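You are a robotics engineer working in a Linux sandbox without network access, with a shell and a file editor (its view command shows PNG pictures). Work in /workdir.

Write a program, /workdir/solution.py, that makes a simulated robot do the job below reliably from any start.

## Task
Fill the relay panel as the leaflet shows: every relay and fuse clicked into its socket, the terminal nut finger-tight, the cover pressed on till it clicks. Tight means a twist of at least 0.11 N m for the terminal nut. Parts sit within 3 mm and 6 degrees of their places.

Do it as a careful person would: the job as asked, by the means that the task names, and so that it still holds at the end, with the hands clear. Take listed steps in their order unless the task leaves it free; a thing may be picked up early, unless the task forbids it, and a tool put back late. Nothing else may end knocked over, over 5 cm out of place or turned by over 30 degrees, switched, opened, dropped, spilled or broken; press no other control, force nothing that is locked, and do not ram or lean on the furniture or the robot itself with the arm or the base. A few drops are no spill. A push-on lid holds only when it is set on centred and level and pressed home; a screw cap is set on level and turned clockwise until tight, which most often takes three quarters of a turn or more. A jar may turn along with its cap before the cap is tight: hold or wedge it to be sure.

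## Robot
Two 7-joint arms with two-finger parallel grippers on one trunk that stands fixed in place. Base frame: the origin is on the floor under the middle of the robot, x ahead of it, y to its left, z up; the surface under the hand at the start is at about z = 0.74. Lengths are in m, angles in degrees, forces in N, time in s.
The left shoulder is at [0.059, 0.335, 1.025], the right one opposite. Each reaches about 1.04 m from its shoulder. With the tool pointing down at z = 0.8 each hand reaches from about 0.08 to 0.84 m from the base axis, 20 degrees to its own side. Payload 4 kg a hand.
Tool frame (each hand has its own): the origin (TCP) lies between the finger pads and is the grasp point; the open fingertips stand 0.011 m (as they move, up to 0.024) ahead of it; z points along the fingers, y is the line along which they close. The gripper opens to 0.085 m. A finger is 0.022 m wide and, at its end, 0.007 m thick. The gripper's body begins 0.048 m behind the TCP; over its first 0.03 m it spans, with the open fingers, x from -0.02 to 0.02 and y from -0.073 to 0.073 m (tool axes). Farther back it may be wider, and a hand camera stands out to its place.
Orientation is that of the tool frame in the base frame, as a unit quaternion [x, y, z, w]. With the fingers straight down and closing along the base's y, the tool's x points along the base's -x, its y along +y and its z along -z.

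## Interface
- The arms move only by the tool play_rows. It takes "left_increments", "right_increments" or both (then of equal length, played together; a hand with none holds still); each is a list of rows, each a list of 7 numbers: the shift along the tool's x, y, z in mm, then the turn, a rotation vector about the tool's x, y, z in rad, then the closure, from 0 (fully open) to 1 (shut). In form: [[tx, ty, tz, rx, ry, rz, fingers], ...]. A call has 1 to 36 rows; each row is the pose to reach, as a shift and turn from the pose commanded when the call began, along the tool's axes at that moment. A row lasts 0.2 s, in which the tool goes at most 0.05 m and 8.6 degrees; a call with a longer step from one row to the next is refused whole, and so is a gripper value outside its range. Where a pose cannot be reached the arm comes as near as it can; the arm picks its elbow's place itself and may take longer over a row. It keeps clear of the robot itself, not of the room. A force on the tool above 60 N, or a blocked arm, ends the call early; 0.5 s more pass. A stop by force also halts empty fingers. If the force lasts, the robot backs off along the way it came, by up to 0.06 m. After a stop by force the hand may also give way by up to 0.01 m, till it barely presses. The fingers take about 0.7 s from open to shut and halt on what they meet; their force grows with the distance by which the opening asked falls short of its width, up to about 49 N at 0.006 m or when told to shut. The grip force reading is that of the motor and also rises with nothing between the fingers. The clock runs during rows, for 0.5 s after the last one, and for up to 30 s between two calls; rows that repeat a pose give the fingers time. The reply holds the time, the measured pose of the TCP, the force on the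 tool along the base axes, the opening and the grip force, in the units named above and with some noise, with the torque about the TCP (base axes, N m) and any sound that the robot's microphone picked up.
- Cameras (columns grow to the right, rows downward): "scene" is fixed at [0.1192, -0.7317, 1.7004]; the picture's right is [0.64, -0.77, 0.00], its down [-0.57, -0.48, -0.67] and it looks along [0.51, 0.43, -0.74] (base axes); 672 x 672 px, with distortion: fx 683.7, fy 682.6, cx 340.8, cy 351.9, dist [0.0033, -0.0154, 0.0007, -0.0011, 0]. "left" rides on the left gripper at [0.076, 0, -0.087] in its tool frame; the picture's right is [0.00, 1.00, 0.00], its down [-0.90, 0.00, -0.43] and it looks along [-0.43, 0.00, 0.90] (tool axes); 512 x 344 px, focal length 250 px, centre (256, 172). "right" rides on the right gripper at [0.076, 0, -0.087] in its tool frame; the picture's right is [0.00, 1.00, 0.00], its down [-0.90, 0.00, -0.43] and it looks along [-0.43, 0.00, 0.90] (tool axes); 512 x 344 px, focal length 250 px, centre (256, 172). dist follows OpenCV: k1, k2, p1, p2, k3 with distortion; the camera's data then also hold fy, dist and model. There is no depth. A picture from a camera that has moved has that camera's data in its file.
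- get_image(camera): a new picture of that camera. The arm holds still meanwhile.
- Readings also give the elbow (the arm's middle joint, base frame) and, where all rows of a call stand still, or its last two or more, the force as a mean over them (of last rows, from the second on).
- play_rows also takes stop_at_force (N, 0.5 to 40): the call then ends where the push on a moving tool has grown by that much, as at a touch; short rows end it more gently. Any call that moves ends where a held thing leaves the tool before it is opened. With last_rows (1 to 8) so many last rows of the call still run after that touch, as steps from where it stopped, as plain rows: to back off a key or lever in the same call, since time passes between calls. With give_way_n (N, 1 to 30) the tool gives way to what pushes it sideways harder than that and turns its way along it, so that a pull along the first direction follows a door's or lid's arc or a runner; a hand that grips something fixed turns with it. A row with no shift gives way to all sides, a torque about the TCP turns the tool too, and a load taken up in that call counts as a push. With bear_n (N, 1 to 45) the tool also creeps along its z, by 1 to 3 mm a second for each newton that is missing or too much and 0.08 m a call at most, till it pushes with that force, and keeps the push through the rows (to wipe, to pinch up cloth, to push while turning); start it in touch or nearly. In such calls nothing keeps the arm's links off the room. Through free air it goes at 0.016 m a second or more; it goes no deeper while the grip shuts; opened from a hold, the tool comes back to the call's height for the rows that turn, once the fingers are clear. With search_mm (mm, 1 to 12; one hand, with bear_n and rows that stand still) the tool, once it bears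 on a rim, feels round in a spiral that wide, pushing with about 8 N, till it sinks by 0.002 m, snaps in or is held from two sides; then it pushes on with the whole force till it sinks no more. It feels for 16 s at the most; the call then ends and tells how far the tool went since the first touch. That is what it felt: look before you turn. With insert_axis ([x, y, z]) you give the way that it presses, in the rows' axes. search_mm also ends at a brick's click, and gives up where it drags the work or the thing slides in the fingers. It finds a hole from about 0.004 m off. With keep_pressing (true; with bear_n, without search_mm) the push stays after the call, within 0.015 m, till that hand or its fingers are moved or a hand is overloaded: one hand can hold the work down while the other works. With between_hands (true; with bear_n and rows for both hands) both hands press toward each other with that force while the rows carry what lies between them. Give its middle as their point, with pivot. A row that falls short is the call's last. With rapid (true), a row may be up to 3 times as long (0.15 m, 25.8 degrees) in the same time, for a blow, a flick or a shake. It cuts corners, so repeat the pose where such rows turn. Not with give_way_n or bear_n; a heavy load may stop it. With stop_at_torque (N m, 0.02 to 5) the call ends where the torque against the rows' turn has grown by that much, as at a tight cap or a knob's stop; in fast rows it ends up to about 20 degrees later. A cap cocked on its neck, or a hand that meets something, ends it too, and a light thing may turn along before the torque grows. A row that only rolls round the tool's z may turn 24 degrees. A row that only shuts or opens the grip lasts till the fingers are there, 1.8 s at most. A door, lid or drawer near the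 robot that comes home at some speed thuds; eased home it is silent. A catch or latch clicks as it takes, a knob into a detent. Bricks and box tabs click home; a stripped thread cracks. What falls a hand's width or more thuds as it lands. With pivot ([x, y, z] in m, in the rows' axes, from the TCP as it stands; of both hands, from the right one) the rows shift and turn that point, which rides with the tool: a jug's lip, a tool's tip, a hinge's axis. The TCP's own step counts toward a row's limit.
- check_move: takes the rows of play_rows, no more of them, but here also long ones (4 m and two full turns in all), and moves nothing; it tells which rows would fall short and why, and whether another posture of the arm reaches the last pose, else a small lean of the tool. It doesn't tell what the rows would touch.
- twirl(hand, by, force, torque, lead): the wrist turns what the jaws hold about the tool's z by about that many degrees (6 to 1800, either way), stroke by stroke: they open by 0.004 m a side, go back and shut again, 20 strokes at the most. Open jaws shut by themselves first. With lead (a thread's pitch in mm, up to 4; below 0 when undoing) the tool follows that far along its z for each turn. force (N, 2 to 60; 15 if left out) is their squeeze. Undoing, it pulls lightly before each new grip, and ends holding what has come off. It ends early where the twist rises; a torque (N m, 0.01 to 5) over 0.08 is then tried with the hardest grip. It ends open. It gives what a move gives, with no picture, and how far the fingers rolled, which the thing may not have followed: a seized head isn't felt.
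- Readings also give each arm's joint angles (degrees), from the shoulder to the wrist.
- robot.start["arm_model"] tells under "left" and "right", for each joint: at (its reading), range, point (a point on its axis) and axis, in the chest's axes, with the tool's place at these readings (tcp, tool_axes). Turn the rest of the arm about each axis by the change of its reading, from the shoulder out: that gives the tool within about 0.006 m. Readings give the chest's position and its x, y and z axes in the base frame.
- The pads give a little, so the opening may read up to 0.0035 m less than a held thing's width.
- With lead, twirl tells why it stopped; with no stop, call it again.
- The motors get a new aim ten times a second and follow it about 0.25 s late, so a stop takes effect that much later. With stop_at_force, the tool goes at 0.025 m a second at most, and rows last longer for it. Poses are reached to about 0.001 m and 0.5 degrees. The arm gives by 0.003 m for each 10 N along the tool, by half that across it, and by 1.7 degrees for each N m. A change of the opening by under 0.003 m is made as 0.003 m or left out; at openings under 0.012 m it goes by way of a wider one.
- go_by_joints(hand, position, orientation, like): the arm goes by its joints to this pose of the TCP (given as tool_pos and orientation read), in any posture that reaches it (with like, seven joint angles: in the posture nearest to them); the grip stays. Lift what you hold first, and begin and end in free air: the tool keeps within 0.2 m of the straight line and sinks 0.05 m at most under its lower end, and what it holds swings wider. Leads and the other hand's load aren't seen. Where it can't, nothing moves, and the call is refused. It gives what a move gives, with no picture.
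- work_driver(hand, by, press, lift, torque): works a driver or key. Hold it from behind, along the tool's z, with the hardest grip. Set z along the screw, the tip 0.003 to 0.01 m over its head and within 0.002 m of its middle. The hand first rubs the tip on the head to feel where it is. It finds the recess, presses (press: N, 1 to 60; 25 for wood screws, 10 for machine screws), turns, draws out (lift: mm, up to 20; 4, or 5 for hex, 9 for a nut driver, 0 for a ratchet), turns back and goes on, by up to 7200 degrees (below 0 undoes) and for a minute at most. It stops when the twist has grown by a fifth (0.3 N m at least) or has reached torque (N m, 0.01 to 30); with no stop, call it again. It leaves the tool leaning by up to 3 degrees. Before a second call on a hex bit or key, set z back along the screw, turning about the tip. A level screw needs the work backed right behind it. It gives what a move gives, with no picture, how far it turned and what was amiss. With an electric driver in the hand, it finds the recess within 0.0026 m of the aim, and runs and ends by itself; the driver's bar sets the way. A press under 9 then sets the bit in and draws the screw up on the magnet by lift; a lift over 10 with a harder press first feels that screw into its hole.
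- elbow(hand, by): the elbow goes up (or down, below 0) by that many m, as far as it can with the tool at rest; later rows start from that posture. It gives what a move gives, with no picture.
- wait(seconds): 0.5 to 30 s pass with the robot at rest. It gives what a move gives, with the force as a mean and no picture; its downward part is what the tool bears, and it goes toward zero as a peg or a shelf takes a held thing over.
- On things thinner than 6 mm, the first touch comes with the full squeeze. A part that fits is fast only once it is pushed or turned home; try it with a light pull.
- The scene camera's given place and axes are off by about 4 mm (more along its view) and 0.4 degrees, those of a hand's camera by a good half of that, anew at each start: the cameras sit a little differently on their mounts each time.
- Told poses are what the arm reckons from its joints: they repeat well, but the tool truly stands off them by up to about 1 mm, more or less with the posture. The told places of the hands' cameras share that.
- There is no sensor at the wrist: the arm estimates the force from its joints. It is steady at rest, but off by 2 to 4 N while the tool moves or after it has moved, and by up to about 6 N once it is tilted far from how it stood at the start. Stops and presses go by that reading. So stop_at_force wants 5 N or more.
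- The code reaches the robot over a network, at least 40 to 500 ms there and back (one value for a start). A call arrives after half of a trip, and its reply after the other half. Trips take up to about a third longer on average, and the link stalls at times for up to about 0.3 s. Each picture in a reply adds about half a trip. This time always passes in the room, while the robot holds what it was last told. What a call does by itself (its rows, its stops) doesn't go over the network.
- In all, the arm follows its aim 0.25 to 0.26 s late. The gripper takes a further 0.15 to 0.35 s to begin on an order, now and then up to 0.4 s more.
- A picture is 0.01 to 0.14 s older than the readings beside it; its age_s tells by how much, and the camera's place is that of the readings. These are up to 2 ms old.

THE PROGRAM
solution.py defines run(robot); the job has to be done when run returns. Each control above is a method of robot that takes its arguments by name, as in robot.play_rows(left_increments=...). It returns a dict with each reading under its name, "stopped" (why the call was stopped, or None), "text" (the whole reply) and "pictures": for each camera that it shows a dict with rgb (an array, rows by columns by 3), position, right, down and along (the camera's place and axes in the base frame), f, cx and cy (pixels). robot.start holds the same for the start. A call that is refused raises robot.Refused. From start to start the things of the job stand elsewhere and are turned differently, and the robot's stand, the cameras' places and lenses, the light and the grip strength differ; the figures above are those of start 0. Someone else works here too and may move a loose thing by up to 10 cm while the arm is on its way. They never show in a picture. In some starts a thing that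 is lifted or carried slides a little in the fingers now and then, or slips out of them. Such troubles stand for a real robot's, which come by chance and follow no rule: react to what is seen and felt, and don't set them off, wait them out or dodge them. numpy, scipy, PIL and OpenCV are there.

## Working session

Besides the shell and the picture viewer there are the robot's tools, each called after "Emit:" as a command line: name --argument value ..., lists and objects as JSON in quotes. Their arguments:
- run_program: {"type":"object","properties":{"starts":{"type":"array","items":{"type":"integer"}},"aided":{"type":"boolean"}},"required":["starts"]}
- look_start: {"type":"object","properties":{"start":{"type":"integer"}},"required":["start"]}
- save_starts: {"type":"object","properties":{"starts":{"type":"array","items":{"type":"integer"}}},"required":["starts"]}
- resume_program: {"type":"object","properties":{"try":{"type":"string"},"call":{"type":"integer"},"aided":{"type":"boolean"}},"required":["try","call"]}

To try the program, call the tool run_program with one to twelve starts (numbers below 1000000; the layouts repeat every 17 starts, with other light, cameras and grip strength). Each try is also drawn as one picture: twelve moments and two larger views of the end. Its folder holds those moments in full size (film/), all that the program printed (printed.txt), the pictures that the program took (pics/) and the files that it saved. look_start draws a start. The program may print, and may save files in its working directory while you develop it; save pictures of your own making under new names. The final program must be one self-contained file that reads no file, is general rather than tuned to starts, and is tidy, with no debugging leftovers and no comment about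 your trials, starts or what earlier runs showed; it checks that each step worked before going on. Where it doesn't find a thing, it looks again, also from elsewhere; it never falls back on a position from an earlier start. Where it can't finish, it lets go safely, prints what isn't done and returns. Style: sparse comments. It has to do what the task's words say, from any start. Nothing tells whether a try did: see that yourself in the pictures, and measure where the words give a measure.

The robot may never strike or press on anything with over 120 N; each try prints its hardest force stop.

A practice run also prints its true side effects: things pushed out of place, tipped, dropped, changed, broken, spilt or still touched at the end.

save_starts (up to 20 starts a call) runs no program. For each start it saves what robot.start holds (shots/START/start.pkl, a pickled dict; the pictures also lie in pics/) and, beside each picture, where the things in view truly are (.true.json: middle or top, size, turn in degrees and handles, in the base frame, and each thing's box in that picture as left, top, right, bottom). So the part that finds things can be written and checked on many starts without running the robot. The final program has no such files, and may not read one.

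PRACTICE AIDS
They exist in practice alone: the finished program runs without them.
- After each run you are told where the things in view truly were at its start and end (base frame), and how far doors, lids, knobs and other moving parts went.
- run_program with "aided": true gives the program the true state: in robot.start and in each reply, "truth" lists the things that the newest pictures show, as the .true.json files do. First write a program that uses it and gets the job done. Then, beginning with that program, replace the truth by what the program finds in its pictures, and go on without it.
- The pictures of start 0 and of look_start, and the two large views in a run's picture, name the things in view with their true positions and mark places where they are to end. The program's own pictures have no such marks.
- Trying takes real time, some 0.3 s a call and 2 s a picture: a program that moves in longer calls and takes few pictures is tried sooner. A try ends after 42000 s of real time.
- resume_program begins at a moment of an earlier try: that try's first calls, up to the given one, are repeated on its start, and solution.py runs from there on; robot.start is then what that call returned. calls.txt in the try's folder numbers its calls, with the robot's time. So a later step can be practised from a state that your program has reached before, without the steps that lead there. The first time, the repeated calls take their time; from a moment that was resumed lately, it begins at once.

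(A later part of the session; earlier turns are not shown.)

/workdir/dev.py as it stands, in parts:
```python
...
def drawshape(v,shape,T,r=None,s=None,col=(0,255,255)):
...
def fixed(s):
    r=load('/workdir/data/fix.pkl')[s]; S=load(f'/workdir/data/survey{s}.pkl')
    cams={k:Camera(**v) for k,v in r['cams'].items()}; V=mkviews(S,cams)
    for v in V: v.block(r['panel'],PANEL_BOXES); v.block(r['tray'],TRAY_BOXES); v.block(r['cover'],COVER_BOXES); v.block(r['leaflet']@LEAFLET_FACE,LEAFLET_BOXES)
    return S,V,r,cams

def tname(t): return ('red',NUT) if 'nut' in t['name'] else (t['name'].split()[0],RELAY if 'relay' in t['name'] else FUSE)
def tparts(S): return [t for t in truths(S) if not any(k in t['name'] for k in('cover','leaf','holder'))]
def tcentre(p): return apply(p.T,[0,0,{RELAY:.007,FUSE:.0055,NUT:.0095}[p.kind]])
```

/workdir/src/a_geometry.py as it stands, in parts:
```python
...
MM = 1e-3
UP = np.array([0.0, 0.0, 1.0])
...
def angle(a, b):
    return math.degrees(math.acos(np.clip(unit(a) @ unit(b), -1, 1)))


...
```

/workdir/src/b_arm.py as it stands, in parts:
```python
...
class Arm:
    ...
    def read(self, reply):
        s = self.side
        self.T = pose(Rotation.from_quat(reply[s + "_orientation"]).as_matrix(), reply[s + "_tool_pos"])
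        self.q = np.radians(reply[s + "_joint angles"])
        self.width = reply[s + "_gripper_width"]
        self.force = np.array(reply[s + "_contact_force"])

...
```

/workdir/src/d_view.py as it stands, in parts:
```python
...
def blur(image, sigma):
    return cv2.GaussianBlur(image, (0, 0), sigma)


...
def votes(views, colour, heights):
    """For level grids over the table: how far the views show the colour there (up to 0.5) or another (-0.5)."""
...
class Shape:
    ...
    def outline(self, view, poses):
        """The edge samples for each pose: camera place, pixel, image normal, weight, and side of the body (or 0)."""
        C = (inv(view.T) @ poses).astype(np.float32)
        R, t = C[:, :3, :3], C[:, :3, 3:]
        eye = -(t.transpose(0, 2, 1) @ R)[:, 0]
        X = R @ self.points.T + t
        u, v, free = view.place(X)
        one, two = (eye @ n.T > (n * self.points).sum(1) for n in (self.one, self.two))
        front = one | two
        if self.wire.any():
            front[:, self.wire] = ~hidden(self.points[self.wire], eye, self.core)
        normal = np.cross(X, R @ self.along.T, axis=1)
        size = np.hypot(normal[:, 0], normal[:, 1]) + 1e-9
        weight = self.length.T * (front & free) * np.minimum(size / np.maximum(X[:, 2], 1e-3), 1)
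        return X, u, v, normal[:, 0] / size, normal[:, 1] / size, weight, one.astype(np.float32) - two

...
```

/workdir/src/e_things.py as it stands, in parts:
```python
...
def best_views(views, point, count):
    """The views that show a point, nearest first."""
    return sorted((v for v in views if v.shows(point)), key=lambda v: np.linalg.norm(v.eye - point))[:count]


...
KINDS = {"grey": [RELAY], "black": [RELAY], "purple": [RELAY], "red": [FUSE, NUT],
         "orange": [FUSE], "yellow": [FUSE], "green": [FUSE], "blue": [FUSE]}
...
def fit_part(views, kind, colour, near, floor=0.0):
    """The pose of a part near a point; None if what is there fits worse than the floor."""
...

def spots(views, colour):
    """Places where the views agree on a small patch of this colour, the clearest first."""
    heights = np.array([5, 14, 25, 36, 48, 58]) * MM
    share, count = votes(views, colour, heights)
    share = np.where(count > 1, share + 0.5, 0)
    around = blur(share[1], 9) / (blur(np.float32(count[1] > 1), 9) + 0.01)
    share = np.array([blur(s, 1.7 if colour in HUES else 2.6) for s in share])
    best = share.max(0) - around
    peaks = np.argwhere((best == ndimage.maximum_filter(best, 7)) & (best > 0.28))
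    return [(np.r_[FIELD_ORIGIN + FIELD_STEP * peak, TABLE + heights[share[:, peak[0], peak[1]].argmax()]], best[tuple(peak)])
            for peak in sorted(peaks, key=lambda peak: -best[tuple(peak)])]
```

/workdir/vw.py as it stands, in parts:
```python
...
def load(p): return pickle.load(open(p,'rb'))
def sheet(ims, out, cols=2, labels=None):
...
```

View /workdir/v/a.png

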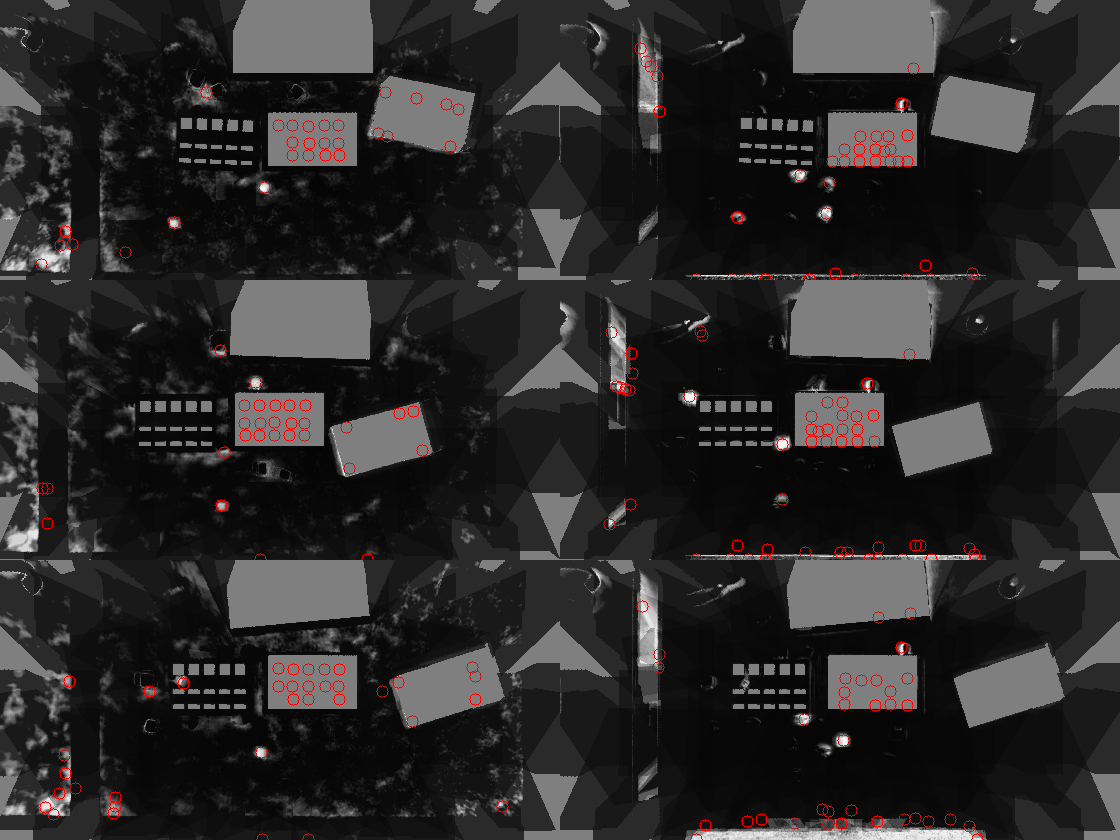

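```bash
cd /workdir && python - <<'E'
s=open('src/e_things.py').read()
a=s.index("def spots")
s=s[:a]+'''def spots(views, colour):
    """Places where the views agree on a small patch of this colour, the clearest first."""
    heights = np.array([5, 14, 25, 36, 48, 58]) * MM
    levels = []
    for z, share, count in zip(heights, *votes(views, colour, heights)):
        share = np.where(count > 1, share + 0.5, 0)
        around = blur(share, 9) / (blur(np.float32(count > 1), 9) + 0.01)
        levels.append(blur(share, 1.7 if colour in HUES else 2.6) - around - 2 * z)
    levels = np.array(levels)
    best = levels.max(0)
    peaks = np.argwhere((best == ndimage.maximum_filter(best, 7)) & (best > 0.22))
    return [(np.r_[FIELD_ORIGIN + FIELD_STEP * peak, TABLE + heights[levels[:, peak[0], peak[1]].argmax()]], best[tuple(peak)])
            for peak in sorted(peaks, key=lambda peak: -best[tuple(peak)])]
'''
open('src/e_things.py','w').write(s)
E
cat > t2.py <<'E'
from dev import *
cv2.setNumThreads(1)
R=[]
for s in map(int,sys.argv[2:]):
    S,V,r,cams=fixed(s); TP=tparts(S); t0=time.time()
    for c in KINDS:
        for k,(p,m) in enumerate(spots(V,c)[:8]):
            vs=best_views(V,p,6)
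            if len(vs)<2: continue
            for kind in KINDS[c]:
                P=fit_part(vs,kind,c,p,-9)
                t=min([t for t in TP if tname(t)==(c,kind)],key=lambda t:np.linalg.norm(p-t['centre']))
                R.append(dict(s=s,c=c,kind=kind.name,k=k,m=m,q=P.quality,lead=P.doubt,T=P.T,true=np.linalg.norm(p-t['centre'])<.022,err=(tcentre(P)-t['centre'])*1e3,tilt=angle(P.T[:3,2],UP),t=t,nv=len(vs),p=p))
    print(s,time.time()-t0)
pickle.dump(R,open(sys.argv[1],'wb'))
E
export OMP_NUM_THREADS=1 OPENBLAS_NUM_THREADS=1; (python t2.py data/r0.pkl $(seq 0 8) & python t2.py data/r1.pkl $(seq 9 16); wait) | tail -3
cat > t3.py <<'E'
from dev import *
R=load('data/r0.pkl')+load('data/r1.pkl')
for c in KINDS:
  for kind in KINDS[c]:
    T=[r for r in R if r['c']==c and r['kind']==kind.name and r['true']]; F=[r for r in R if r['c']==c and r['kind']==kind.name and not r['true']]
    print(c,kind.name,len(T),'q true',np.sort([r['q'] for r in T])[[0,1,2,3,len(T)//2]],'rank',max(r['k'] for r in T),'false',len(F),np.sort([r['q'] for r in F])[::-1][:4],'err',np.sort([np.linalg.norm(r['err']) for r in T])[::-1][[0,1,2,3,len(T)//2]])
o=[];lab=[]
for r in R:
    if r['true'] and (np.linalg.norm(r['err'])>3 or abs(r['tilt']-r['t']['tilt'])>12):
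        print(r['s'],r['c'],r['kind'],r['t']['centre'],'q%.2f lead%.3f'%(r['q'],r['lead']),r['err'].round(1),round(r['tilt']),r['t']['tilt'],r['nv'])
E
python t3.py
```

```text
6 8.729445934295654
7 9.34883451461792
8 9.016823768615723
grey relay 34 q true [-0.03  -0.018 -0.013  0.001  0.088] rank 2 false 102 [0.135 0.134 0.11  0.109] err [14.045 12.844 12.703 11.988  1.36 ]
black relay 34 q true [-0.089 -0.088 -0.085 -0.081 -0.037] rank 1 false 93 [0.1   0.097 0.084 0.065] err [16.347 15.739 14.731 13.322  7.688]
purple relay 17 q true [-0.071 -0.048 -0.042 -0.036 -0.011] rank 0 false 0 [] err [15.724 14.498 13.36  13.183  8.217]
red fuse 34 q true [-0.103 -0.08  -0.066 -0.05  -0.025] rank 4 false 98 [0.311 0.298 0.294 0.275] err [19.558 19.069 18.74  18.398 14.86 ]
red nut 17 q true [-0.003  0.005  0.012  0.019  0.031] rank 2 false 115 [0.143 0.113 0.102 0.098] err [5.1   5.044 5.029 4.858 4.436]
orange fuse 34 q true [-0.064 -0.061 -0.044 -0.042 -0.012] rank 1 false 21 [0.119 0.119 0.119 0.079] err [22.008 19.616 18.37  18.264 15.386]
yellow fuse 34 q true [-0.076 -0.07  -0.051 -0.048 -0.012] rank 1 false 0 [] err [23.096 20.987 20.318 20.045 14.819]
green fuse 34 q true [-0.161 -0.106 -0.104 -0.104 -0.048] rank 4 false 17 [0.135 0.074 0.071 0.058] err [19.227 18.413 18.384 18.254 14.923]
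blue fuse 34 q true [-0.084 -0.07  -0.069 -0.066 -0.018] rank 1 false 39 [0.262 0.213 0.208 0.179] err [21.116 20.422 18.614 18.605 14.386]
0 grey relay [0.786, 0.255, 0.754] q0.01 lead0.005 [7.9 4.4 9.1] 161 90 6
0 black relay [0.735, -0.028, 0.754] q0.00 lead0.002 [ 3.2 -5.9 11.5] 148 90 6
0 black relay [0.662, -0.042, 0.757] q-0.06 lead0.001 [-5.4 -3.2 11.5] 153 81 6
0 purple relay [0.441, -0.132, 0.754] q0.03 lead0.000 [-8.8 -1.  10. ] 159 90 6
0 red nut [0.439, -0.379, 0.749] q0.07 lead1.059 [-3.3  0.1  1.9] 166 0 6
0 red fuse [0.744, 0.116, 0.744] q-0.03 lead0.009 [-3.7 -9.9  9.7] 89 87 6
0 red fuse [0.511, 0.034, 0.748] q-0.02 lead0.039 [ 6.1 -9.1  8.1] 84 76 6
0 orange fuse [0.6, 0.291, 0.744] q-0.03 lead0.161 [-4.4 -0.7 17.1] 127 87 6
0 orange fuse [0.507, 0.256, 0.744] q-0.03 lead0.025 [-6.4  9.6 12.5] 68 87 6
0 yellow fuse [0.742, 0.043, 0.744] q0.01 lead0.017 [ -9.9 -12.7  16.5] 112 87 6
0 yellow fuse [0.337, 0.069, 0.744] q-0.02 lead0.033 [16.6 -0.4 10.9] 79 87 6
0 green fuse [0.46, -0.04, 0.744] q-0.03 lead0.006 [-4.1  4.8 13.1] 102 87 6
0 green fuse [0.599, 0.232, 0.75] q-0.03 lead0.024 [ 8.1 -2.2  3.6] 80 111 6
0 blue fuse [0.412, 0.003, 0.744] q-0.01 lead0.018 [-5.7 -5.3 11.1] 87 87 6
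0 blue fuse [0.442, 0.134, 0.744] q-0.01 lead0.096 [ 4.5 -7.1  2.3] 73 87 6
1 black relay [0.676, 0.57, 0.754] q-0.04 lead0.017 [ 2.   0.1 12.9] 132 90 4
1 black relay [0.431, 0.477, 0.754] q-0.09 lead0.009 [ 5.6 -8.9  1.1] 70 90 6
1 purple relay [0.747, 0.531, 0.754] q-0.01 lead0.001 [ 3.2  3.  12.5] 140 90 4
1 red nut [0.462, -0.128, 0.749] q0.06 lead1.058 [-2.1  0.3  3.4] 19 0 6
1 red fuse [0.415, 0.197, 0.744] q-0.07 lead0.032 [-6.7  3.7 15.6] 113 87 6
1 red fuse [0.383, 0.379, 0.744] q-0.02 lead0.091 [ 2.3 -6.3  2.3] 80 87 6
1 orange fuse [0.397, 0.137, 0.744] q-0.01 lead0.009 [ 3.9  3.4 15. ] 109 87 6
1 orange fuse [0.662, 0.504, 0.744] q-0.01 lead0.061 [-1.9  5.5 10.3] 88 87 5
1 yellow fuse [0.73, 0.204, 0.744] q-0.00 lead0.022 [-0.   6.8  9.4] 84 87 6
1 yellow fuse [0.503, 0.301, 0.744] q-0.05 lead0.063 [-9.4 -3.7 15.4] 133 87 6
1 green fuse [0.423, 0.066, 0.744] q-0.02 lead0.014 [ 7.2  5.4 13.4] 103 87 6
1 green fuse [0.573, 0.268, 0.765] q-0.10 lead0.006 [10.9  6.5 -8.3] 99 5 6
1 blue fuse [0.729, 0.15, 0.744] q-0.02 lead0.006 [-7.5 -8.8  9.9] 68 87 6
1 blue fuse [0.578, 0.216, 0.749] q-0.00 lead0.076 [-13.2   0.8   4.9] 87 98 6
2 grey relay [0.476, 0.027, 0.754] q0.05 lead0.032 [-0.8  3.3  3.9] 79 90 6
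2 grey relay [0.375, 0.297, 0.754] q-0.03 lead0.079 [0.2 3.5 1. ] 78 90 5
2 black relay [0.389, 0.037, 0.754] q-0.05 lead0.013 [-2.7 -2.9  1.5] 90 90 6
2 black relay [0.507, 0.121, 0.757] q-0.08 lead0.023 [10.9 -7.3 -1.5] 92 81 6
2 purple relay [0.807, 0.237, 0.754] q-0.05 lead0.030 [ 0.3 -6.1  3.8] 53 90 6
2 red fuse [0.403, -0.123, 0.744] q-0.01 lead0.042 [ 2.8 -4.6 14.8] 112 87 6
2 red nut [0.451, -0.423, 0.749] q0.04 lead1.027 [-4.3  0.8  2.5] 14 0 6
2 red fuse [0.421, 0.373, 0.744] q-0.04 lead0.047 [12.4  7.9 10.2] 87 87 6
2 orange fuse [0.472, -0.11, 0.744] q-0.00 lead0.055 [ 4.4 -6.9 15.8] 96 87 6
2 orange fuse [0.759, 0.084, 0.744] q0.00 lead0.037 [-13.5   7.5  15.7] 110 87 6
2 yellow fuse [0.438, 0.279, 0.744] q-0.04 lead0.001 [-0.2 -8.6 12.3] 92 87 6
2 yellow fuse [0.605, 0.354, 0.744] q0.01 lead0.011 [-5.2 -9.7  9.3] 86 87 4
2 green fuse [0.705, 0.242, 0.751] q-0.03 lead0.078 [-4.4 -9.   3.2] 89 100 5
2 green fuse [0.37, 0.142, 0.744] q-0.06 lead0.020 [  9.5 -11.2   9.4] 86 87 6
2 blue fuse [0.766, 0.175, 0.744] q-0.04 lead0.001 [-0.1  3.6  7.9] 89 87 5
2 blue fuse [0.763, -0.06, 0.744] q-0.03 lead0.000 [ 2.3  3.  10. ] 92 87 6
3 black relay [0.623, 0.008, 0.758] q-0.05 lead0.000 [14.8 -4.6  2.9] 104 90 6
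3 purple relay [0.747, -0.127, 0.754] q-0.04 lead0.010 [7.  1.4 4.6] 87 90 6
3 red nut [0.468, -0.243, 0.749] q0.03 lead1.015 [-3.5 -1.2  1.6] 168 0 6
3 red fuse [0.38, 0.025, 0.744] q-0.03 lead0.050 [ 4.   7.5 12.9] 91 87 6
3 red fuse [0.55, 0.217, 0.763] q-0.03 lead0.101 [-1.5 -0.6 -8. ] 84 29 6
3 orange fuse [0.414, 0.184, 0.744] q-0.03 lead0.010 [-1.8  6.2 14.2] 105 87 6
3 orange fuse [0.511, -0.091, 0.744] q-0.00 lead0.034 [-5.7 -7.3 12.9] 97 87 6
3 yellow fuse [0.6, 0.382, 0.744] q-0.02 lead0.109 [ 5.6  3.9 14.2] 96 87 4
3 yellow fuse [0.7, 0.055, 0.749] q-0.02 lead0.036 [-9.3 10.8  6.9] 95 65 6
3 green fuse [0.46, 0.089, 0.744] q-0.02 lead0.028 [ 9.2  1.2 10.7] 89 87 6
3 green fuse [0.513, 0.038, 0.749] q-0.05 lead0.041 [-0.4 10.   8.2] 90 98 6
3 blue fuse [0.494, 0.188, 0.744] q-0.05 lead0.029 [-5.6 -0.7 13.2] 102 87 6
3 blue fuse [0.772, 0.34, 0.744] q-0.01 lead0.050 [-8.8 -7.7 13.8] 105 87 6
4 grey relay [0.737, -0.126, 0.754] q0.00 lead0.037 [-1.4  3.2 11.5] 147 90 6
4 black relay [0.678, 0.298, 0.754] q-0.05 lead0.049 [3.5 1.7 6.5] 59 90 5
4 black relay [0.661, 0.242, 0.754] q-0.02 lead0.028 [5.  2.3 5.6] 86 90 5
4 purple relay [0.722, 0.152, 0.759] q-0.03 lead0.020 [0.5 0.8 7.8] 155 180 6
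4 red nut [0.462, -0.164, 0.749] q0.03 lead1.025 [-3.6  2.   2. ] 11 0 6
4 red fuse [0.727, -0.218, 0.744] q-0.03 lead0.022 [-11.8   8.7  12.9] 66 87 6
4 red fuse [0.506, -0.152, 0.744] q-0.02 lead0.005 [ 9.8  8.8 12.9] 76 87 6
4 orange fuse [0.499, -0.058, 0.744] q-0.01 lead0.010 [ 0.8 -8.1 12.8] 89 87 6
4 orange fuse [0.343, -0.08, 0.744] q-0.01 lead0.010 [-0.6  8.   9.7] 82 87 6
4 yellow fuse [0.731, -0.065, 0.744] q-0.02 lead0.018 [ 0.7  0.5 14.7] 103 87 6
4 yellow fuse [0.397, 0.262, 0.744] q-0.08 lead0.019 [  7.9 -10.9  11.9] 96 87 6
4 green fuse [0.839, 0.119, 0.744] q-0.09 lead0.050 [-2.7  5.8 13. ] 59 87 6
4 green fuse [0.473, 0.018, 0.744] q-0.01 lead0.032 [ 5.7  8.6 16.2] 99 87 6
4 blue fuse [0.732, 0.009, 0.744] q0.03 lead0.015 [-0.5  8.9  9.4] 80 87 6
4 blue fuse [0.875, 0.057, 0.744] q-0.07 lead0.028 [-12.1 -11.7  12.8] 105 87 4
5 black relay [0.745, 0.132, 0.754] q-0.01 lead0.007 [4.9 7.3 5.7] 39 90 6
5 black relay [0.506, 0.304, 0.754] q-0.02 lead0.019 [6.2 0.2 8.3] 164 90 6
5 purple relay [0.371, 0.042, 0.754] q-0.00 lead0.038 [-4.  -2.4  2. ] 80 90 6
5 red nut [0.456, -0.092, 0.749] q0.02 lead0.702 [ 1.5  0.  -2.7] 177 0 6
5 red fuse [0.588, 0.459, 0.744] q-0.08 lead0.038 [-1.   0.6 14.6] 103 87 5
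5 red fuse [0.35, 0.179, 0.744] q-0.02 lead0.100 [-0.1  8.4 15.4] 115 87 6
5 orange fuse [0.752, 0.375, 0.744] q0.02 lead0.054 [-0.6  5.7  9.5] 89 87 6
5 orange fuse [0.469, 0.069, 0.744] q-0.03 lead0.001 [5.5 4.5 0.7] 74 87 6
5 yellow fuse [0.765, 0.19, 0.744] q-0.01 lead0.046 [-15.8  -7.3  11.8] 67 87 6
5 yellow fuse [0.485, 0.469, 0.744] q-0.04 lead0.095 [ 2.9 -7.3  6. ] 74 87 6
5 green fuse [0.47, 0.13, 0.744] q0.03 lead0.091 [ 3.8 -6.1  2.3] 74 87 6
5 green fuse [0.451, 0.393, 0.744] q-0.05 lead0.029 [ 7.1 10.1 13.4] 95 87 6
5 blue fuse [0.417, 0.158, 0.744] q-0.01 lead0.048 [  0.4 -12.3  12.7] 101 87 6
5 blue fuse [0.598, 0.17, 0.747] q-0.01 lead0.042 [-6.  -3.5  7. ] 86 99 6
6 grey relay [0.678, 0.334, 0.758] q-0.01 lead0.001 [0.3 3.8 6.2] 103 90 5
6 black relay [0.396, 0.167, 0.754] q-0.05 lead0.026 [ 0.5 -3.9  0.6] 80 90 6
6 black relay [0.627, 0.342, 0.754] q-0.03 lead0.002 [-5.6 -2.7  0.3] 79 90 5
6 purple relay [0.473, 0.013, 0.754] q0.02 lead0.003 [-4.5 -7.  11.8] 165 90 6
6 red fuse [0.761, 0.018, 0.744] q0.02 lead0.064 [-10.7   8.3  11. ] 93 87 6
6 red fuse [0.753, -0.136, 0.744] q-0.05 lead0.200 [-1.6 -8.6 16.6] 125 87 6
6 red nut [0.512, -0.214, 0.749] q0.06 lead1.050 [-4.7  1.1  1.3] 6 0 6
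6 orange fuse [0.59, 0.356, 0.744] q-0.00 lead0.052 [-4.1 -2.4 -0.1] 79 87 5
6 orange fuse [0.645, 0.057, 0.744] q-0.04 lead0.009 [-11.2  -4.7   9.7] 85 87 6
6 yellow fuse [0.472, 0.185, 0.744] q-0.03 lead0.039 [ 3.9 -1.3  0.3] 75 87 6
6 yellow fuse [0.661, 0.409, 0.744] q-0.01 lead0.014 [-10.8  -5.9   7.9] 88 87 5
6 green fuse [0.448, 0.238, 0.744] q-0.06 lead0.025 [-2.1  6.4 13.5] 60 87 6
6 green fuse [0.826, 0.275, 0.744] q-0.06 lead0.039 [ 2.5 -0.8 10.4] 35 87 6
6 blue fuse [0.371, 0.026, 0.744] q-0.06 lead0.016 [ 6.9 -5.9 13.1] 101 87 6
6 blue fuse [0.705, 0.2, 0.749] q-0.07 lead0.081 [-13.5  -1.    8.6] 91 77 6
7 black relay [0.524, 0.376, 0.754] q-0.03 lead0.021 [1.2 3.5 3.1] 79 90 6
7 black relay [0.508, 0.152, 0.758] q-0.08 lead0.050 [ 3.6  0.  -0.9] 86 90 6
7 purple relay [0.732, 0.098, 0.754] q-0.03 lead0.001 [ 3.5 -4.4 14.7] 145 90 6
7 red fuse [0.505, -0.089, 0.744] q-0.01 lead0.033 [-9.3  2.8 13.5] 84 87 6
7 red fuse [0.76, -0.043, 0.744] q-0.02 lead0.017 [-8.4  6.1 10.6] 97 87 6
7 red nut [0.744, -0.26, 0.749] q0.00 lead0.989 [ 3.3 -0.   3.2] 153 0 5
7 orange fuse [0.428, -0.015, 0.744] q-0.02 lead0.016 [-3.4  1.3 14.1] 103 87 6
7 orange fuse [0.696, 0.232, 0.751] q0.02 lead0.030 [-11.3   2.5   3.4] 86 85 5
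7 yellow fuse [0.466, 0.291, 0.744] q-0.02 lead0.002 [-6.6  3.8 10.4] 87 87 6
7 yellow fuse [0.701, 0.174, 0.75] q-0.02 lead0.011 [ 7.1 -6.3  2.9] 80 106 6
7 green fuse [0.759, 0.201, 0.744] q-0.11 lead0.006 [ 8.4 -6.1 13.7] 107 87 6
7 green fuse [0.866, 0.173, 0.744] q-0.10 lead0.018 [ 6.7 -9.7 11.5] 100 87 6
7 blue fuse [0.361, 0.112, 0.744] q0.03 lead0.009 [-2.4 -1.8 11.9] 92 87 6
7 blue fuse [0.476, -0.008, 0.744] q-0.01 lead0.021 [ 4.5  8.9 12.6] 99 87 6
8 black relay [0.782, 0.465, 0.754] q-0.06 lead0.008 [2.1 3.4 6. ] 66 90 5
8 black relay [0.751, 0.133, 0.754] q-0.06 lead0.004 [-1.1  8.6  6.7] 35 90 6
8 purple relay [0.725, 0.032, 0.758] q-0.02 lead0.010 [6.3 2.7 1.7] 76 90 6
8 red fuse [0.48, 0.021, 0.744] q-0.04 lead0.009 [ 7.5  4.9 11.1] 84 87 6
8 red nut [0.48, -0.035, 0.749] q0.06 lead1.045 [-3.4  1.1  1.8] 10 0 6
8 red fuse [0.398, 0.367, 0.744] q-0.04 lead0.007 [-1.8  1.4 14. ] 105 87 6
8 orange fuse [0.409, 0.121, 0.744] q-0.03 lead0.034 [-0.3  5.5 14.4] 105 87 6
8 orange fuse [0.487, 0.096, 0.744] q-0.06 lead0.052 [-7.4  2.1 12.8] 98 87 6
8 yellow fuse [0.478, 0.424, 0.744] q-0.07 lead0.054 [-3.3  7.4 14.2] 95 87 6
8 yellow fuse [0.57, 0.33, 0.757] q0.12 lead0.017 [10.9  6.9 -1.8] 90 62 5
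8 green fuse [0.486, 0.324, 0.744] q-0.05 lead0.012 [10.5  0.2 10.3] 83 87 6
8 green fuse [0.353, 0.2, 0.744] q-0.05 lead0.117 [12.1  7.7 11.6] 145 87 6
8 blue fuse [0.775, 0.269, 0.744] q-0.05 lead0.012 [-10.7   2.1  10.8] 92 87 5
8 blue fuse [0.618, 0.18, 0.752] q-0.03 lead0.052 [-13.5   1.7   2.2] 80 87 6
9 grey relay [0.403, 0.063, 0.754] q0.01 lead0.019 [ 2.1 -0.4 10.8] 159 90 6
9 black relay [0.417, 0.248, 0.754] q-0.08 lead0.034 [ 2.3 -3.   5.5] 86 90 6
9 purple relay [0.489, -0.106, 0.754] q-0.02 lead0.016 [3.  2.6 7.2] 169 90 6
9 red fuse [0.406, -0.132, 0.744] q-0.01 lead0.002 [11.8  3.4 10.4] 85 87 6
9 red nut [0.735, -0.214, 0.749] q0.01 lead1.012 [3.7 0.5 3.5] 154 0 6
9 red fuse [0.684, 0.232, 0.752] q0.02 lead0.012 [0.1 4.5 5.1] 100 87 6
9 orange fuse [0.697, 0.141, 0.744] q-0.00 lead0.037 [ 0.3 -2.8 14.8] 113 87 6
9 orange fuse [0.455, 0.043, 0.744] q-0.04 lead0.031 [ 4.2  8.6 11.8] 90 87 6
9 yellow fuse [0.623, 0.293, 0.757] q0.06 lead0.024 [10.4 -2.8 -2.5] 80 56 6
9 yellow fuse [0.404, 0.369, 0.744] q-0.01 lead0.056 [14.3  5.3 12.1] 83 87 6
9 green fuse [0.487, 0.162, 0.744] q-0.07 lead0.017 [ 8.3  1.5 14.8] 101 87 6
9 green fuse [0.743, 0.409, 0.748] q0.01 lead0.265 [-12.3  -3.7  10. ] 150 73 5
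9 blue fuse [0.579, 0.194, 0.749] q-0.00 lead0.023 [7.9 5.9 6.4] 96 80 6
9 blue fuse [0.522, 0.009, 0.748] q0.05 lead0.044 [-6.4  7.6  8.3] 77 103 6
10 grey relay [0.443, 0.141, 0.754] q0.04 lead0.046 [-3.1  1.8  1.8] 82 90 6
10 black relay [0.765, -0.021, 0.754] q-0.03 lead0.009 [ 5.4 -0.3  5.5] 63 90 6
10 black relay [0.343, 0.043, 0.754] q-0.09 lead0.017 [ 2.  -4.2  2.1] 90 90 6
10 purple relay [0.423, -0.039, 0.754] q0.00 lead0.011 [0.8 3.7 9.4] 161 90 6
10 red fuse [0.774, 0.166, 0.744] q-0.03 lead0.021 [-7.7  3.9 10. ] 91 87 6
10 red nut [0.498, -0.307, 0.749] q0.03 lead0.658 [-0.4  0.7 -3.6] 173 0 6
10 red fuse [0.665, 0.054, 0.748] q0.00 lead0.052 [ 0.1 -9.7  9.8] 105 71 6
10 orange fuse [0.512, 0.162, 0.749] q-0.06 lead0.019 [-0.2  6.3 11.3] 101 92 6
10 orange fuse [0.519, -0.134, 0.748] q0.02 lead0.043 [-3.4 -5.   9.9] 99 102 6
10 yellow fuse [0.783, 0.263, 0.744] q-0.04 lead0.023 [-2.   1.4 11.1] 98 87 6
10 yellow fuse [0.598, 0.368, 0.744] q-0.05 lead0.114 [ 6.   6.3 12.7] 94 87 4
10 green fuse [0.483, -0.046, 0.744] q-0.01 lead0.015 [10.  -4.6 10.8] 80 87 6
10 green fuse [0.707, 0.247, 0.747] q-0.07 lead0.009 [-0.8  1.5 12.2] 113 66 5
10 blue fuse [0.405, -0.166, 0.744] q-0.06 lead0.022 [-2.9 -9.8 14.6] 135 87 6
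10 blue fuse [0.387, 0.241, 0.744] q-0.04 lead0.279 [  8.9 -11.   12.1] 153 87 6
11 grey relay [0.367, 0.169, 0.754] q-0.02 lead0.031 [-2.8 -3.2 13.4] 154 90 6
11 black relay [0.678, 0.44, 0.754] q-0.01 lead0.035 [1.8 1.7 3.6] 70 90 6
11 black relay [0.549, 0.162, 0.757] q-0.01 lead0.015 [-5.8 -1.7  4.4] 16 90 6
11 purple relay [0.856, 0.181, 0.754] q-0.07 lead0.006 [6.4 0.4 7. ] 42 90 6
11 red fuse [0.488, -0.088, 0.744] q0.01 lead0.026 [ 4.1  8.9 11.4] 84 87 6
11 red nut [0.484, 0.108, 0.749] q0.05 lead1.043 [-3.4  2.5  1.9] 11 0 6
11 red fuse [0.711, 0.463, 0.744] q-0.10 lead0.028 [-5.5  1.9 17.3] 103 87 5
11 orange fuse [0.426, 0.127, 0.744] q-0.03 lead0.040 [ 8.2  3.4 16.1] 116 87 6
11 orange fuse [0.446, 0.444, 0.744] q-0.04 lead0.011 [ 0.3  2.4 15.2] 105 87 6
11 yellow fuse [0.468, 0.235, 0.744] q-0.01 lead0.017 [-10.3   5.9  16.1] 118 87 6
11 yellow fuse [0.771, 0.36, 0.744] q-0.02 lead0.067 [-7.6  7.5 15.6] 110 87 6
11 green fuse [0.547, 0.474, 0.744] q-0.08 lead0.062 [ 7.   3.7 15.1] 106 87 6
11 green fuse [0.537, 0.532, 0.744] q-0.03 lead0.046 [-8.2 -4.8 13.6] 102 87 6
11 blue fuse [0.472, 0.048, 0.744] q-0.01 lead0.050 [-3.5 -8.5 12.1] 96 87 6
11 blue fuse [0.449, -0.024, 0.744] q-0.03 lead0.026 [ 8.3 -9.  10.8] 79 87 6
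12 black relay [0.616, 0.176, 0.762] q0.00 lead0.004 [15.7  3.1 -3.4] 96 90 6
12 black relay [0.321, 0.053, 0.754] q-0.09 lead0.024 [9.4 1.1 1.3] 77 90 6
12 purple relay [0.734, 0.015, 0.754] q0.02 lead0.052 [3.5 1.1 5.7] 65 90 6
12 red fuse [0.497, -0.155, 0.744] q-0.04 lead0.010 [-5.7 -1.2 14.4] 95 87 6
12 red fuse [0.418, -0.032, 0.744] q-0.02 lead0.042 [-2.9 -6.5 13.7] 103 87 6
12 red nut [0.493, -0.326, 0.749] q-0.00 lead0.586 [-0.7  1.9 -4.4] 173 0 6
12 orange fuse [0.454, 0.102, 0.744] q-0.01 lead0.017 [ -0.9 -14.4  10.4] 85 87 6
12 orange fuse [0.755, -0.164, 0.744] q0.03 lead0.019 [-13.    9.7  11. ] 73 87 6
12 yellow fuse [0.453, 0.015, 0.744] q0.02 lead0.049 [ 4.3  8.5 14.4] 104 87 6
12 yellow fuse [0.624, 0.021, 0.76] q0.02 lead0.002 [ 6.1  6.1 -1.8] 104 90 6
12 green fuse [0.448, -0.207, 0.744] q-0.05 lead0.014 [ 9.3 -2.  10.5] 90 87 6
12 green fuse [0.795, 0.146, 0.744] q-0.08 lead0.157 [-0.9  7.1 16.9] 129 87 6
12 blue fuse [0.813, 0.231, 0.744] q-0.01 lead0.038 [ -7.2 -13.   11.2] 100 87 6
12 blue fuse [0.352, -0.057, 0.744] q-0.01 lead0.062 [ 9.  -8.4 16.3] 100 87 6
13 grey relay [0.462, 0.037, 0.754] q0.09 lead0.025 [1.  3.6 1.1] 76 90 6
13 grey relay [0.667, 0.274, 0.762] q0.14 lead0.005 [ 7.5 10.2  0.1] 91 90 5
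13 black relay [0.499, -0.016, 0.754] q-0.02 lead0.066 [-2.4 -0.9  1.9] 73 90 6
13 black relay [0.558, 0.109, 0.758] q-0.06 lead0.014 [ 4.4 -5.7 -3. ] 82 90 6
13 purple relay [0.67, 0.388, 0.754] q0.04 lead0.028 [4.6 3.3 3.6] 62 90 6
13 red nut [0.44, -0.159, 0.749] q0.02 lead0.819 [-0.1  1.1 -0.2] 177 0 6
13 red fuse [0.87, 0.227, 0.744] q-0.05 lead0.044 [  0.8 -10.4   8.3] 73 87 5
13 red fuse [0.763, 0.164, 0.744] q-0.01 lead0.027 [2.1 5.9 8.1] 88 87 6
13 orange fuse [0.482, 0.134, 0.744] q-0.02 lead0.056 [ 2.3  4.2 17.6] 97 87 6
13 orange fuse [0.774, 0.087, 0.744] q0.04 lead0.030 [-11.    4.9  13.5] 101 87 6
13 yellow fuse [0.553, 0.05, 0.744] q0.00 lead0.017 [-2.1  9.2 11.4] 92 87 6
13 yellow fuse [0.384, 0.117, 0.744] q0.03 lead0.031 [15.3  1.8 13.3] 100 87 6
13 green fuse [0.521, -0.19, 0.744] q-0.03 lead0.069 [-6.7  8.5 11.8] 73 87 6
13 blue fuse [0.538, 0.372, 0.744] q-0.07 lead0.024 [-1.5  2.1 12.7] 95 87 6
13 blue fuse [0.699, 0.22, 0.761] q-0.02 lead0.064 [ 7.  -1.3 -2.6] 108 36 5
14 grey relay [0.738, -0.045, 0.754] q0.06 lead0.023 [4.7 0.7 4.8] 95 90 6
14 black relay [0.688, 0.351, 0.754] q0.02 lead0.034 [4.3 0.4 5. ] 84 90 6
14 black relay [0.465, 0.295, 0.754] q-0.04 lead0.016 [-2.  -6.2  2.1] 79 90 6
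14 purple relay [0.802, 0.206, 0.754] q-0.04 lead0.032 [ 2.2 -8.5  1. ] 82 90 6
14 red nut [0.386, -0.13, 0.749] q0.02 lead0.647 [ 1.   0.2 -3.9] 172 0 6
14 red fuse [0.383, 0.013, 0.744] q-0.04 lead0.054 [ 2.7 -2.7  2.2] 84 87 6
14 red fuse [0.596, -0.006, 0.751] q0.03 lead0.016 [6.6 6.5 7.2] 99 113 6
14 orange fuse [0.482, -0.004, 0.744] q0.01 lead0.024 [-2.1  9.4 13.6] 101 87 6
14 orange fuse [0.619, 0.175, 0.752] q0.04 lead0.089 [-14.8   5.2   5.3] 96 87 6
14 yellow fuse [0.443, 0.221, 0.744] q-0.01 lead0.157 [ 5.5 11.1 10.2] 135 87 6
14 yellow fuse [0.33, 0.124, 0.744] q-0.05 lead0.027 [ 5.9  5.7 13. ] 116 87 6
14 green fuse [0.448, 0.106, 0.744] q-0.03 lead0.038 [-3.4  5.2 13.1] 100 87 6
14 green fuse [0.477, -0.105, 0.744] q-0.02 lead0.038 [ 7.3 -5.6 11.7] 87 87 6
14 blue fuse [0.433, -0.178, 0.744] q-0.03 lead0.046 [ 5.3 -4.3  1.1] 75 87 6
14 blue fuse [0.605, 0.283, 0.749] q-0.04 lead0.089 [-2.1 -0.2  3.2] 84 95 6
15 grey relay [0.493, 0.3, 0.754] q0.02 lead0.016 [-0.9  3.3  2. ] 93 90 6
15 black relay [0.695, 0.481, 0.754] q-0.04 lead0.004 [2.8 2.6 8.8] 123 90 5
15 black relay [0.761, 0.248, 0.758] q-0.01 lead0.015 [-9.1  1.7  1.3] 95 90 5
15 purple relay [0.498, 0.048, 0.754] q0.02 lead0.013 [-3.   1.4  1. ] 86 90 6
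15 red fuse [0.562, -0.109, 0.744] q-0.03 lead0.027 [-3.7 -1.  15. ] 91 87 6
15 red nut [0.718, -0.286, 0.749] q0.06 lead0.986 [ 3.4 -0.   3.3] 153 0 5
15 red fuse [0.672, 0.359, 0.752] q0.09 lead0.020 [-10.4  -8.2   1.1] 81 87 5
15 orange fuse [0.748, 0.147, 0.752] q0.00 lead0.044 [-4.6 -0.7 -0. ] 88 82 6
15 orange fuse [0.586, 0.36, 0.765] q-0.02 lead0.015 [-4.4 -6.1 -1. ] 90 1 4
15 yellow fuse [0.818, 0.413, 0.744] q-0.04 lead0.046 [-2.1  2.8 13.7] 102 87 5
15 yellow fuse [0.697, 0.156, 0.748] q0.01 lead0.020 [-3.6 -8.8  6.7] 86 78 6
15 green fuse [0.556, 0.267, 0.747] q-0.05 lead0.033 [ 8.2 -2.2 11. ] 96 76 6
15 green fuse [0.761, 0.171, 0.744] q-0.16 lead0.017 [-6.9  5.7 15. ] 110 87 6
15 blue fuse [0.437, 0.155, 0.744] q-0.05 lead0.068 [ 7.7  4.7 15.8] 103 87 6
15 blue fuse [0.571, 0.176, 0.75] q-0.08 lead0.142 [-3.4  0.6 11.2] 143 109 6
16 black relay [0.442, -0.067, 0.754] q-0.06 lead0.021 [ 3.7 -5.   8.9] 155 90 6
16 black relay [0.618, 0.185, 0.767] q0.05 lead0.007 [ -6.6  -3.6 -12.7] 80 4 6
16 purple relay [0.404, 0.076, 0.754] q0.01 lead0.016 [-5.1  3.3  5.4] 100 90 6
16 red fuse [0.376, 0.152, 0.744] q-0.05 lead0.115 [ 6.7  6.7 16.5] 118 87 6
16 red nut [0.595, -0.29, 0.749] q0.02 lead1.007 [ 1.5 -1.6  3.8] 26 0 6
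16 red fuse [0.744, 0.261, 0.752] q0.11 lead0.273 [-12.2   3.3   4.7] 152 86 5
16 orange fuse [0.805, 0.091, 0.744] q0.01 lead0.025 [-11.1   6.6  11.3] 100 87 6
16 orange fuse [0.484, 0.154, 0.744] q-0.04 lead0.040 [-1.9 -7.1  1.5] 74 87 6
16 yellow fuse [0.773, 0.179, 0.744] q-0.01 lead0.023 [-0.1  6.   8.2] 88 87 5
16 yellow fuse [0.658, 0.071, 0.748] q0.04 lead0.021 [-4.  12.5  6.6] 83 67 6
16 green fuse [0.563, -0.017, 0.747] q-0.03 lead0.037 [ 0.2 -9.1  7.8] 90 100 6
16 green fuse [0.657, 0.043, 0.751] q-0.04 lead0.323 [-7.  -6.9  6.6] 170 90 6
16 blue fuse [0.485, -0.119, 0.744] q-0.02 lead0.028 [-8.7  0.1 11.9] 86 87 6
16 blue fuse [0.401, 0.274, 0.744] q-0.05 lead0.022 [ 0.7  8.2 13.1] 101 87 6
```

```bash
cd /workdir && sed -i 's/weight, one.astype(np.float32) - two/weight, two.astype(np.float32) - one/' src/d_view.py && cat > t3.py <<'E'
from dev import *
R=load('data/r0.pkl')+load('data/r1.pkl')
for c in KINDS:
  for kind in KINDS[c]:
    T=[r for r in R if r['c']==c and r['kind']==kind.name and r['true']]; F=[r for r in R if r['c']==c and r['kind']==kind.name and not r['true']]
    print(c,kind.name,len(T),'q true',np.sort([r['q'] for r in T])[[0,1,2,3,len(T)//2]].round(2),'rank',max(r['k'] for r in T),'false',len(F),np.sort([r['q'] for r in F])[::-1][:4].round(2),'err',np.sort([np.linalg.norm(r['err']) for r in T])[::-1][[0,1,2,3,len(T)//2]].round(1))
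B=[r for r in R if r['true'] and r['kind']!='nut' and (np.linalg.norm(r['err'])>3 or abs(r['tilt']-r['t']['tilt'])>12)]
print(len(B))
for r in B[:25]:
        print(r['s'],r['c'],r['t']['centre'],'q%.2f lead%.3f'%(r['q'],r['lead']),r['err'].round(1),round(r['tilt']),r['t']['tilt'],r['nv'])
E
export OMP_NUM_THREADS=1 OPENBLAS_NUM_THREADS=1; (python t2.py data/r0.pkl $(seq 0 8) & python t2.py data/r1.pkl $(seq 9 16); wait) | tail -1; python t3.py
```

```text
8 8.97169303894043
grey relay 34 q true [0.07 0.13 0.14 0.16 0.26] rank 2 false 102 [0.24 0.22 0.21 0.21] err [13.1 13.1 11.4 10.3  1.2]
black relay 34 q true [0.28 0.28 0.29 0.29 0.46] rank 1 false 93 [0.34 0.34 0.34 0.34] err [4.2 3.1 2.1 1.8 1. ]
purple relay 17 q true [0.52 0.55 0.56 0.56 0.59] rank 0 false 0 [] err [1.9 1.6 1.5 1.5 1.1]
red fuse 34 q true [0.39 0.46 0.51 0.52 0.63] rank 4 false 98 [0.57 0.56 0.55 0.55] err [1.9 1.5 1.5 1.4 1. ]
red nut 17 q true [0.59 0.6  0.6  0.61 0.63] rank 2 false 115 [0.49 0.47 0.43 0.42] err [2.  1.9 1.6 1.6 1. ]
orange fuse 34 q true [0.51 0.53 0.58 0.59 0.67] rank 1 false 21 [0.19 0.16 0.15 0.12] err [2.  1.8 1.7 1.6 1. ]
yellow fuse 34 q true [0.52 0.56 0.57 0.57 0.65] rank 1 false 0 [] err [1.7 1.5 1.5 1.5 0.9]
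green fuse 34 q true [0.06 0.42 0.46 0.46 0.57] rank 4 false 17 [0.41 0.4  0.39 0.39] err [21.6  2.1  1.6  1.5  1. ]
blue fuse 34 q true [0.51 0.51 0.51 0.56 0.63] rank 1 false 39 [0.53 0.53 0.52 0.51] err [2.5 2.2 2.1 1.3 1. ]
11
1 grey [0.759, 0.406, 0.754] q0.20 lead0.000 [ 9.7  6.  -0.1] 90 90 5
1 black [0.676, 0.57, 0.754] q0.45 lead0.084 [-0.4 -2.7  1.5] 94 90 4
2 grey [0.476, 0.027, 0.754] q0.26 lead0.064 [-2.1  1.3  1.8] 90 90 6
6 grey [0.678, 0.334, 0.758] q0.19 lead0.009 [-9.7  8.7 -1. ] 80 90 5
9 grey [0.403, 0.063, 0.754] q0.16 lead0.021 [ 1.8 -0.1 10.2] 157 90 6
9 blue [0.522, 0.009, 0.748] q0.58 lead0.107 [-0.8 -0.2 -0.8] 88 103 6
11 black [0.678, 0.44, 0.754] q0.42 lead0.041 [-2.2 -2.3  2.6] 88 90 6
13 grey [0.667, 0.274, 0.762] q0.17 lead0.002 [ 7.9 10.5 -0.5] 91 90 5
15 green [0.761, 0.171, 0.744] q0.06 lead0.241 [-12.6   3.3  17.2] 136 87 6
16 grey [0.452, -0.011, 0.754] q0.23 lead0.042 [-3.7  0.6  2.5] 83 90 6
16 red [0.744, 0.261, 0.752] q0.46 lead0.017 [ 0.4 -0.3 -0.9] 68 86 5
```

```bash
cd /workdir && cat > t4.py <<'E'
from dev import *
R=load('data/r0.pkl')+load('data/r1.pkl'); K={'relay':RELAY,'fuse':FUSE,'nut':NUT}
F=[r for r in R if not r['true'] and r['q']>{'grey':.17,'black':.3}.get(r['c'],.35) and not any(u['true'] and u['s']==r['s'] and np.allclose(u['p'],r['p']) for u in R)]
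rng=np.random.default_rng(0); sel=[]
for c in ('grey','black','red','green','blue'):
    f=sorted([r for r in F if r['c']==c],key=lambda r:-r['q']); print(c,len(f)); sel+=f[:3]+f[3::max(1,len(f)//5)][:4]
sel+=[r for r in R if r['true'] and r['q']<.2 or r['true'] and r['c']!='grey' and r['q']<.3]
o=[];lab=[]
for r in sel[:56]:
    S,V,_,_=fixed(r['s']); v=best_views(V,r['p'],1)[0]
    o.append(drawshape(v,K[r['kind']].whole,r['T'],.05,180)); lab.append('%d %s%s %.2f %.2f,%.2f'%(r['s'],'T' if r['true'] else '',r['c'][:3],r['q'],*r['p'][:2]))
sheet(o,'v/a.png',8,lab)
E
python t4.py
```

```text
grey 20
black 6
red 72
green 6
blue 28
```

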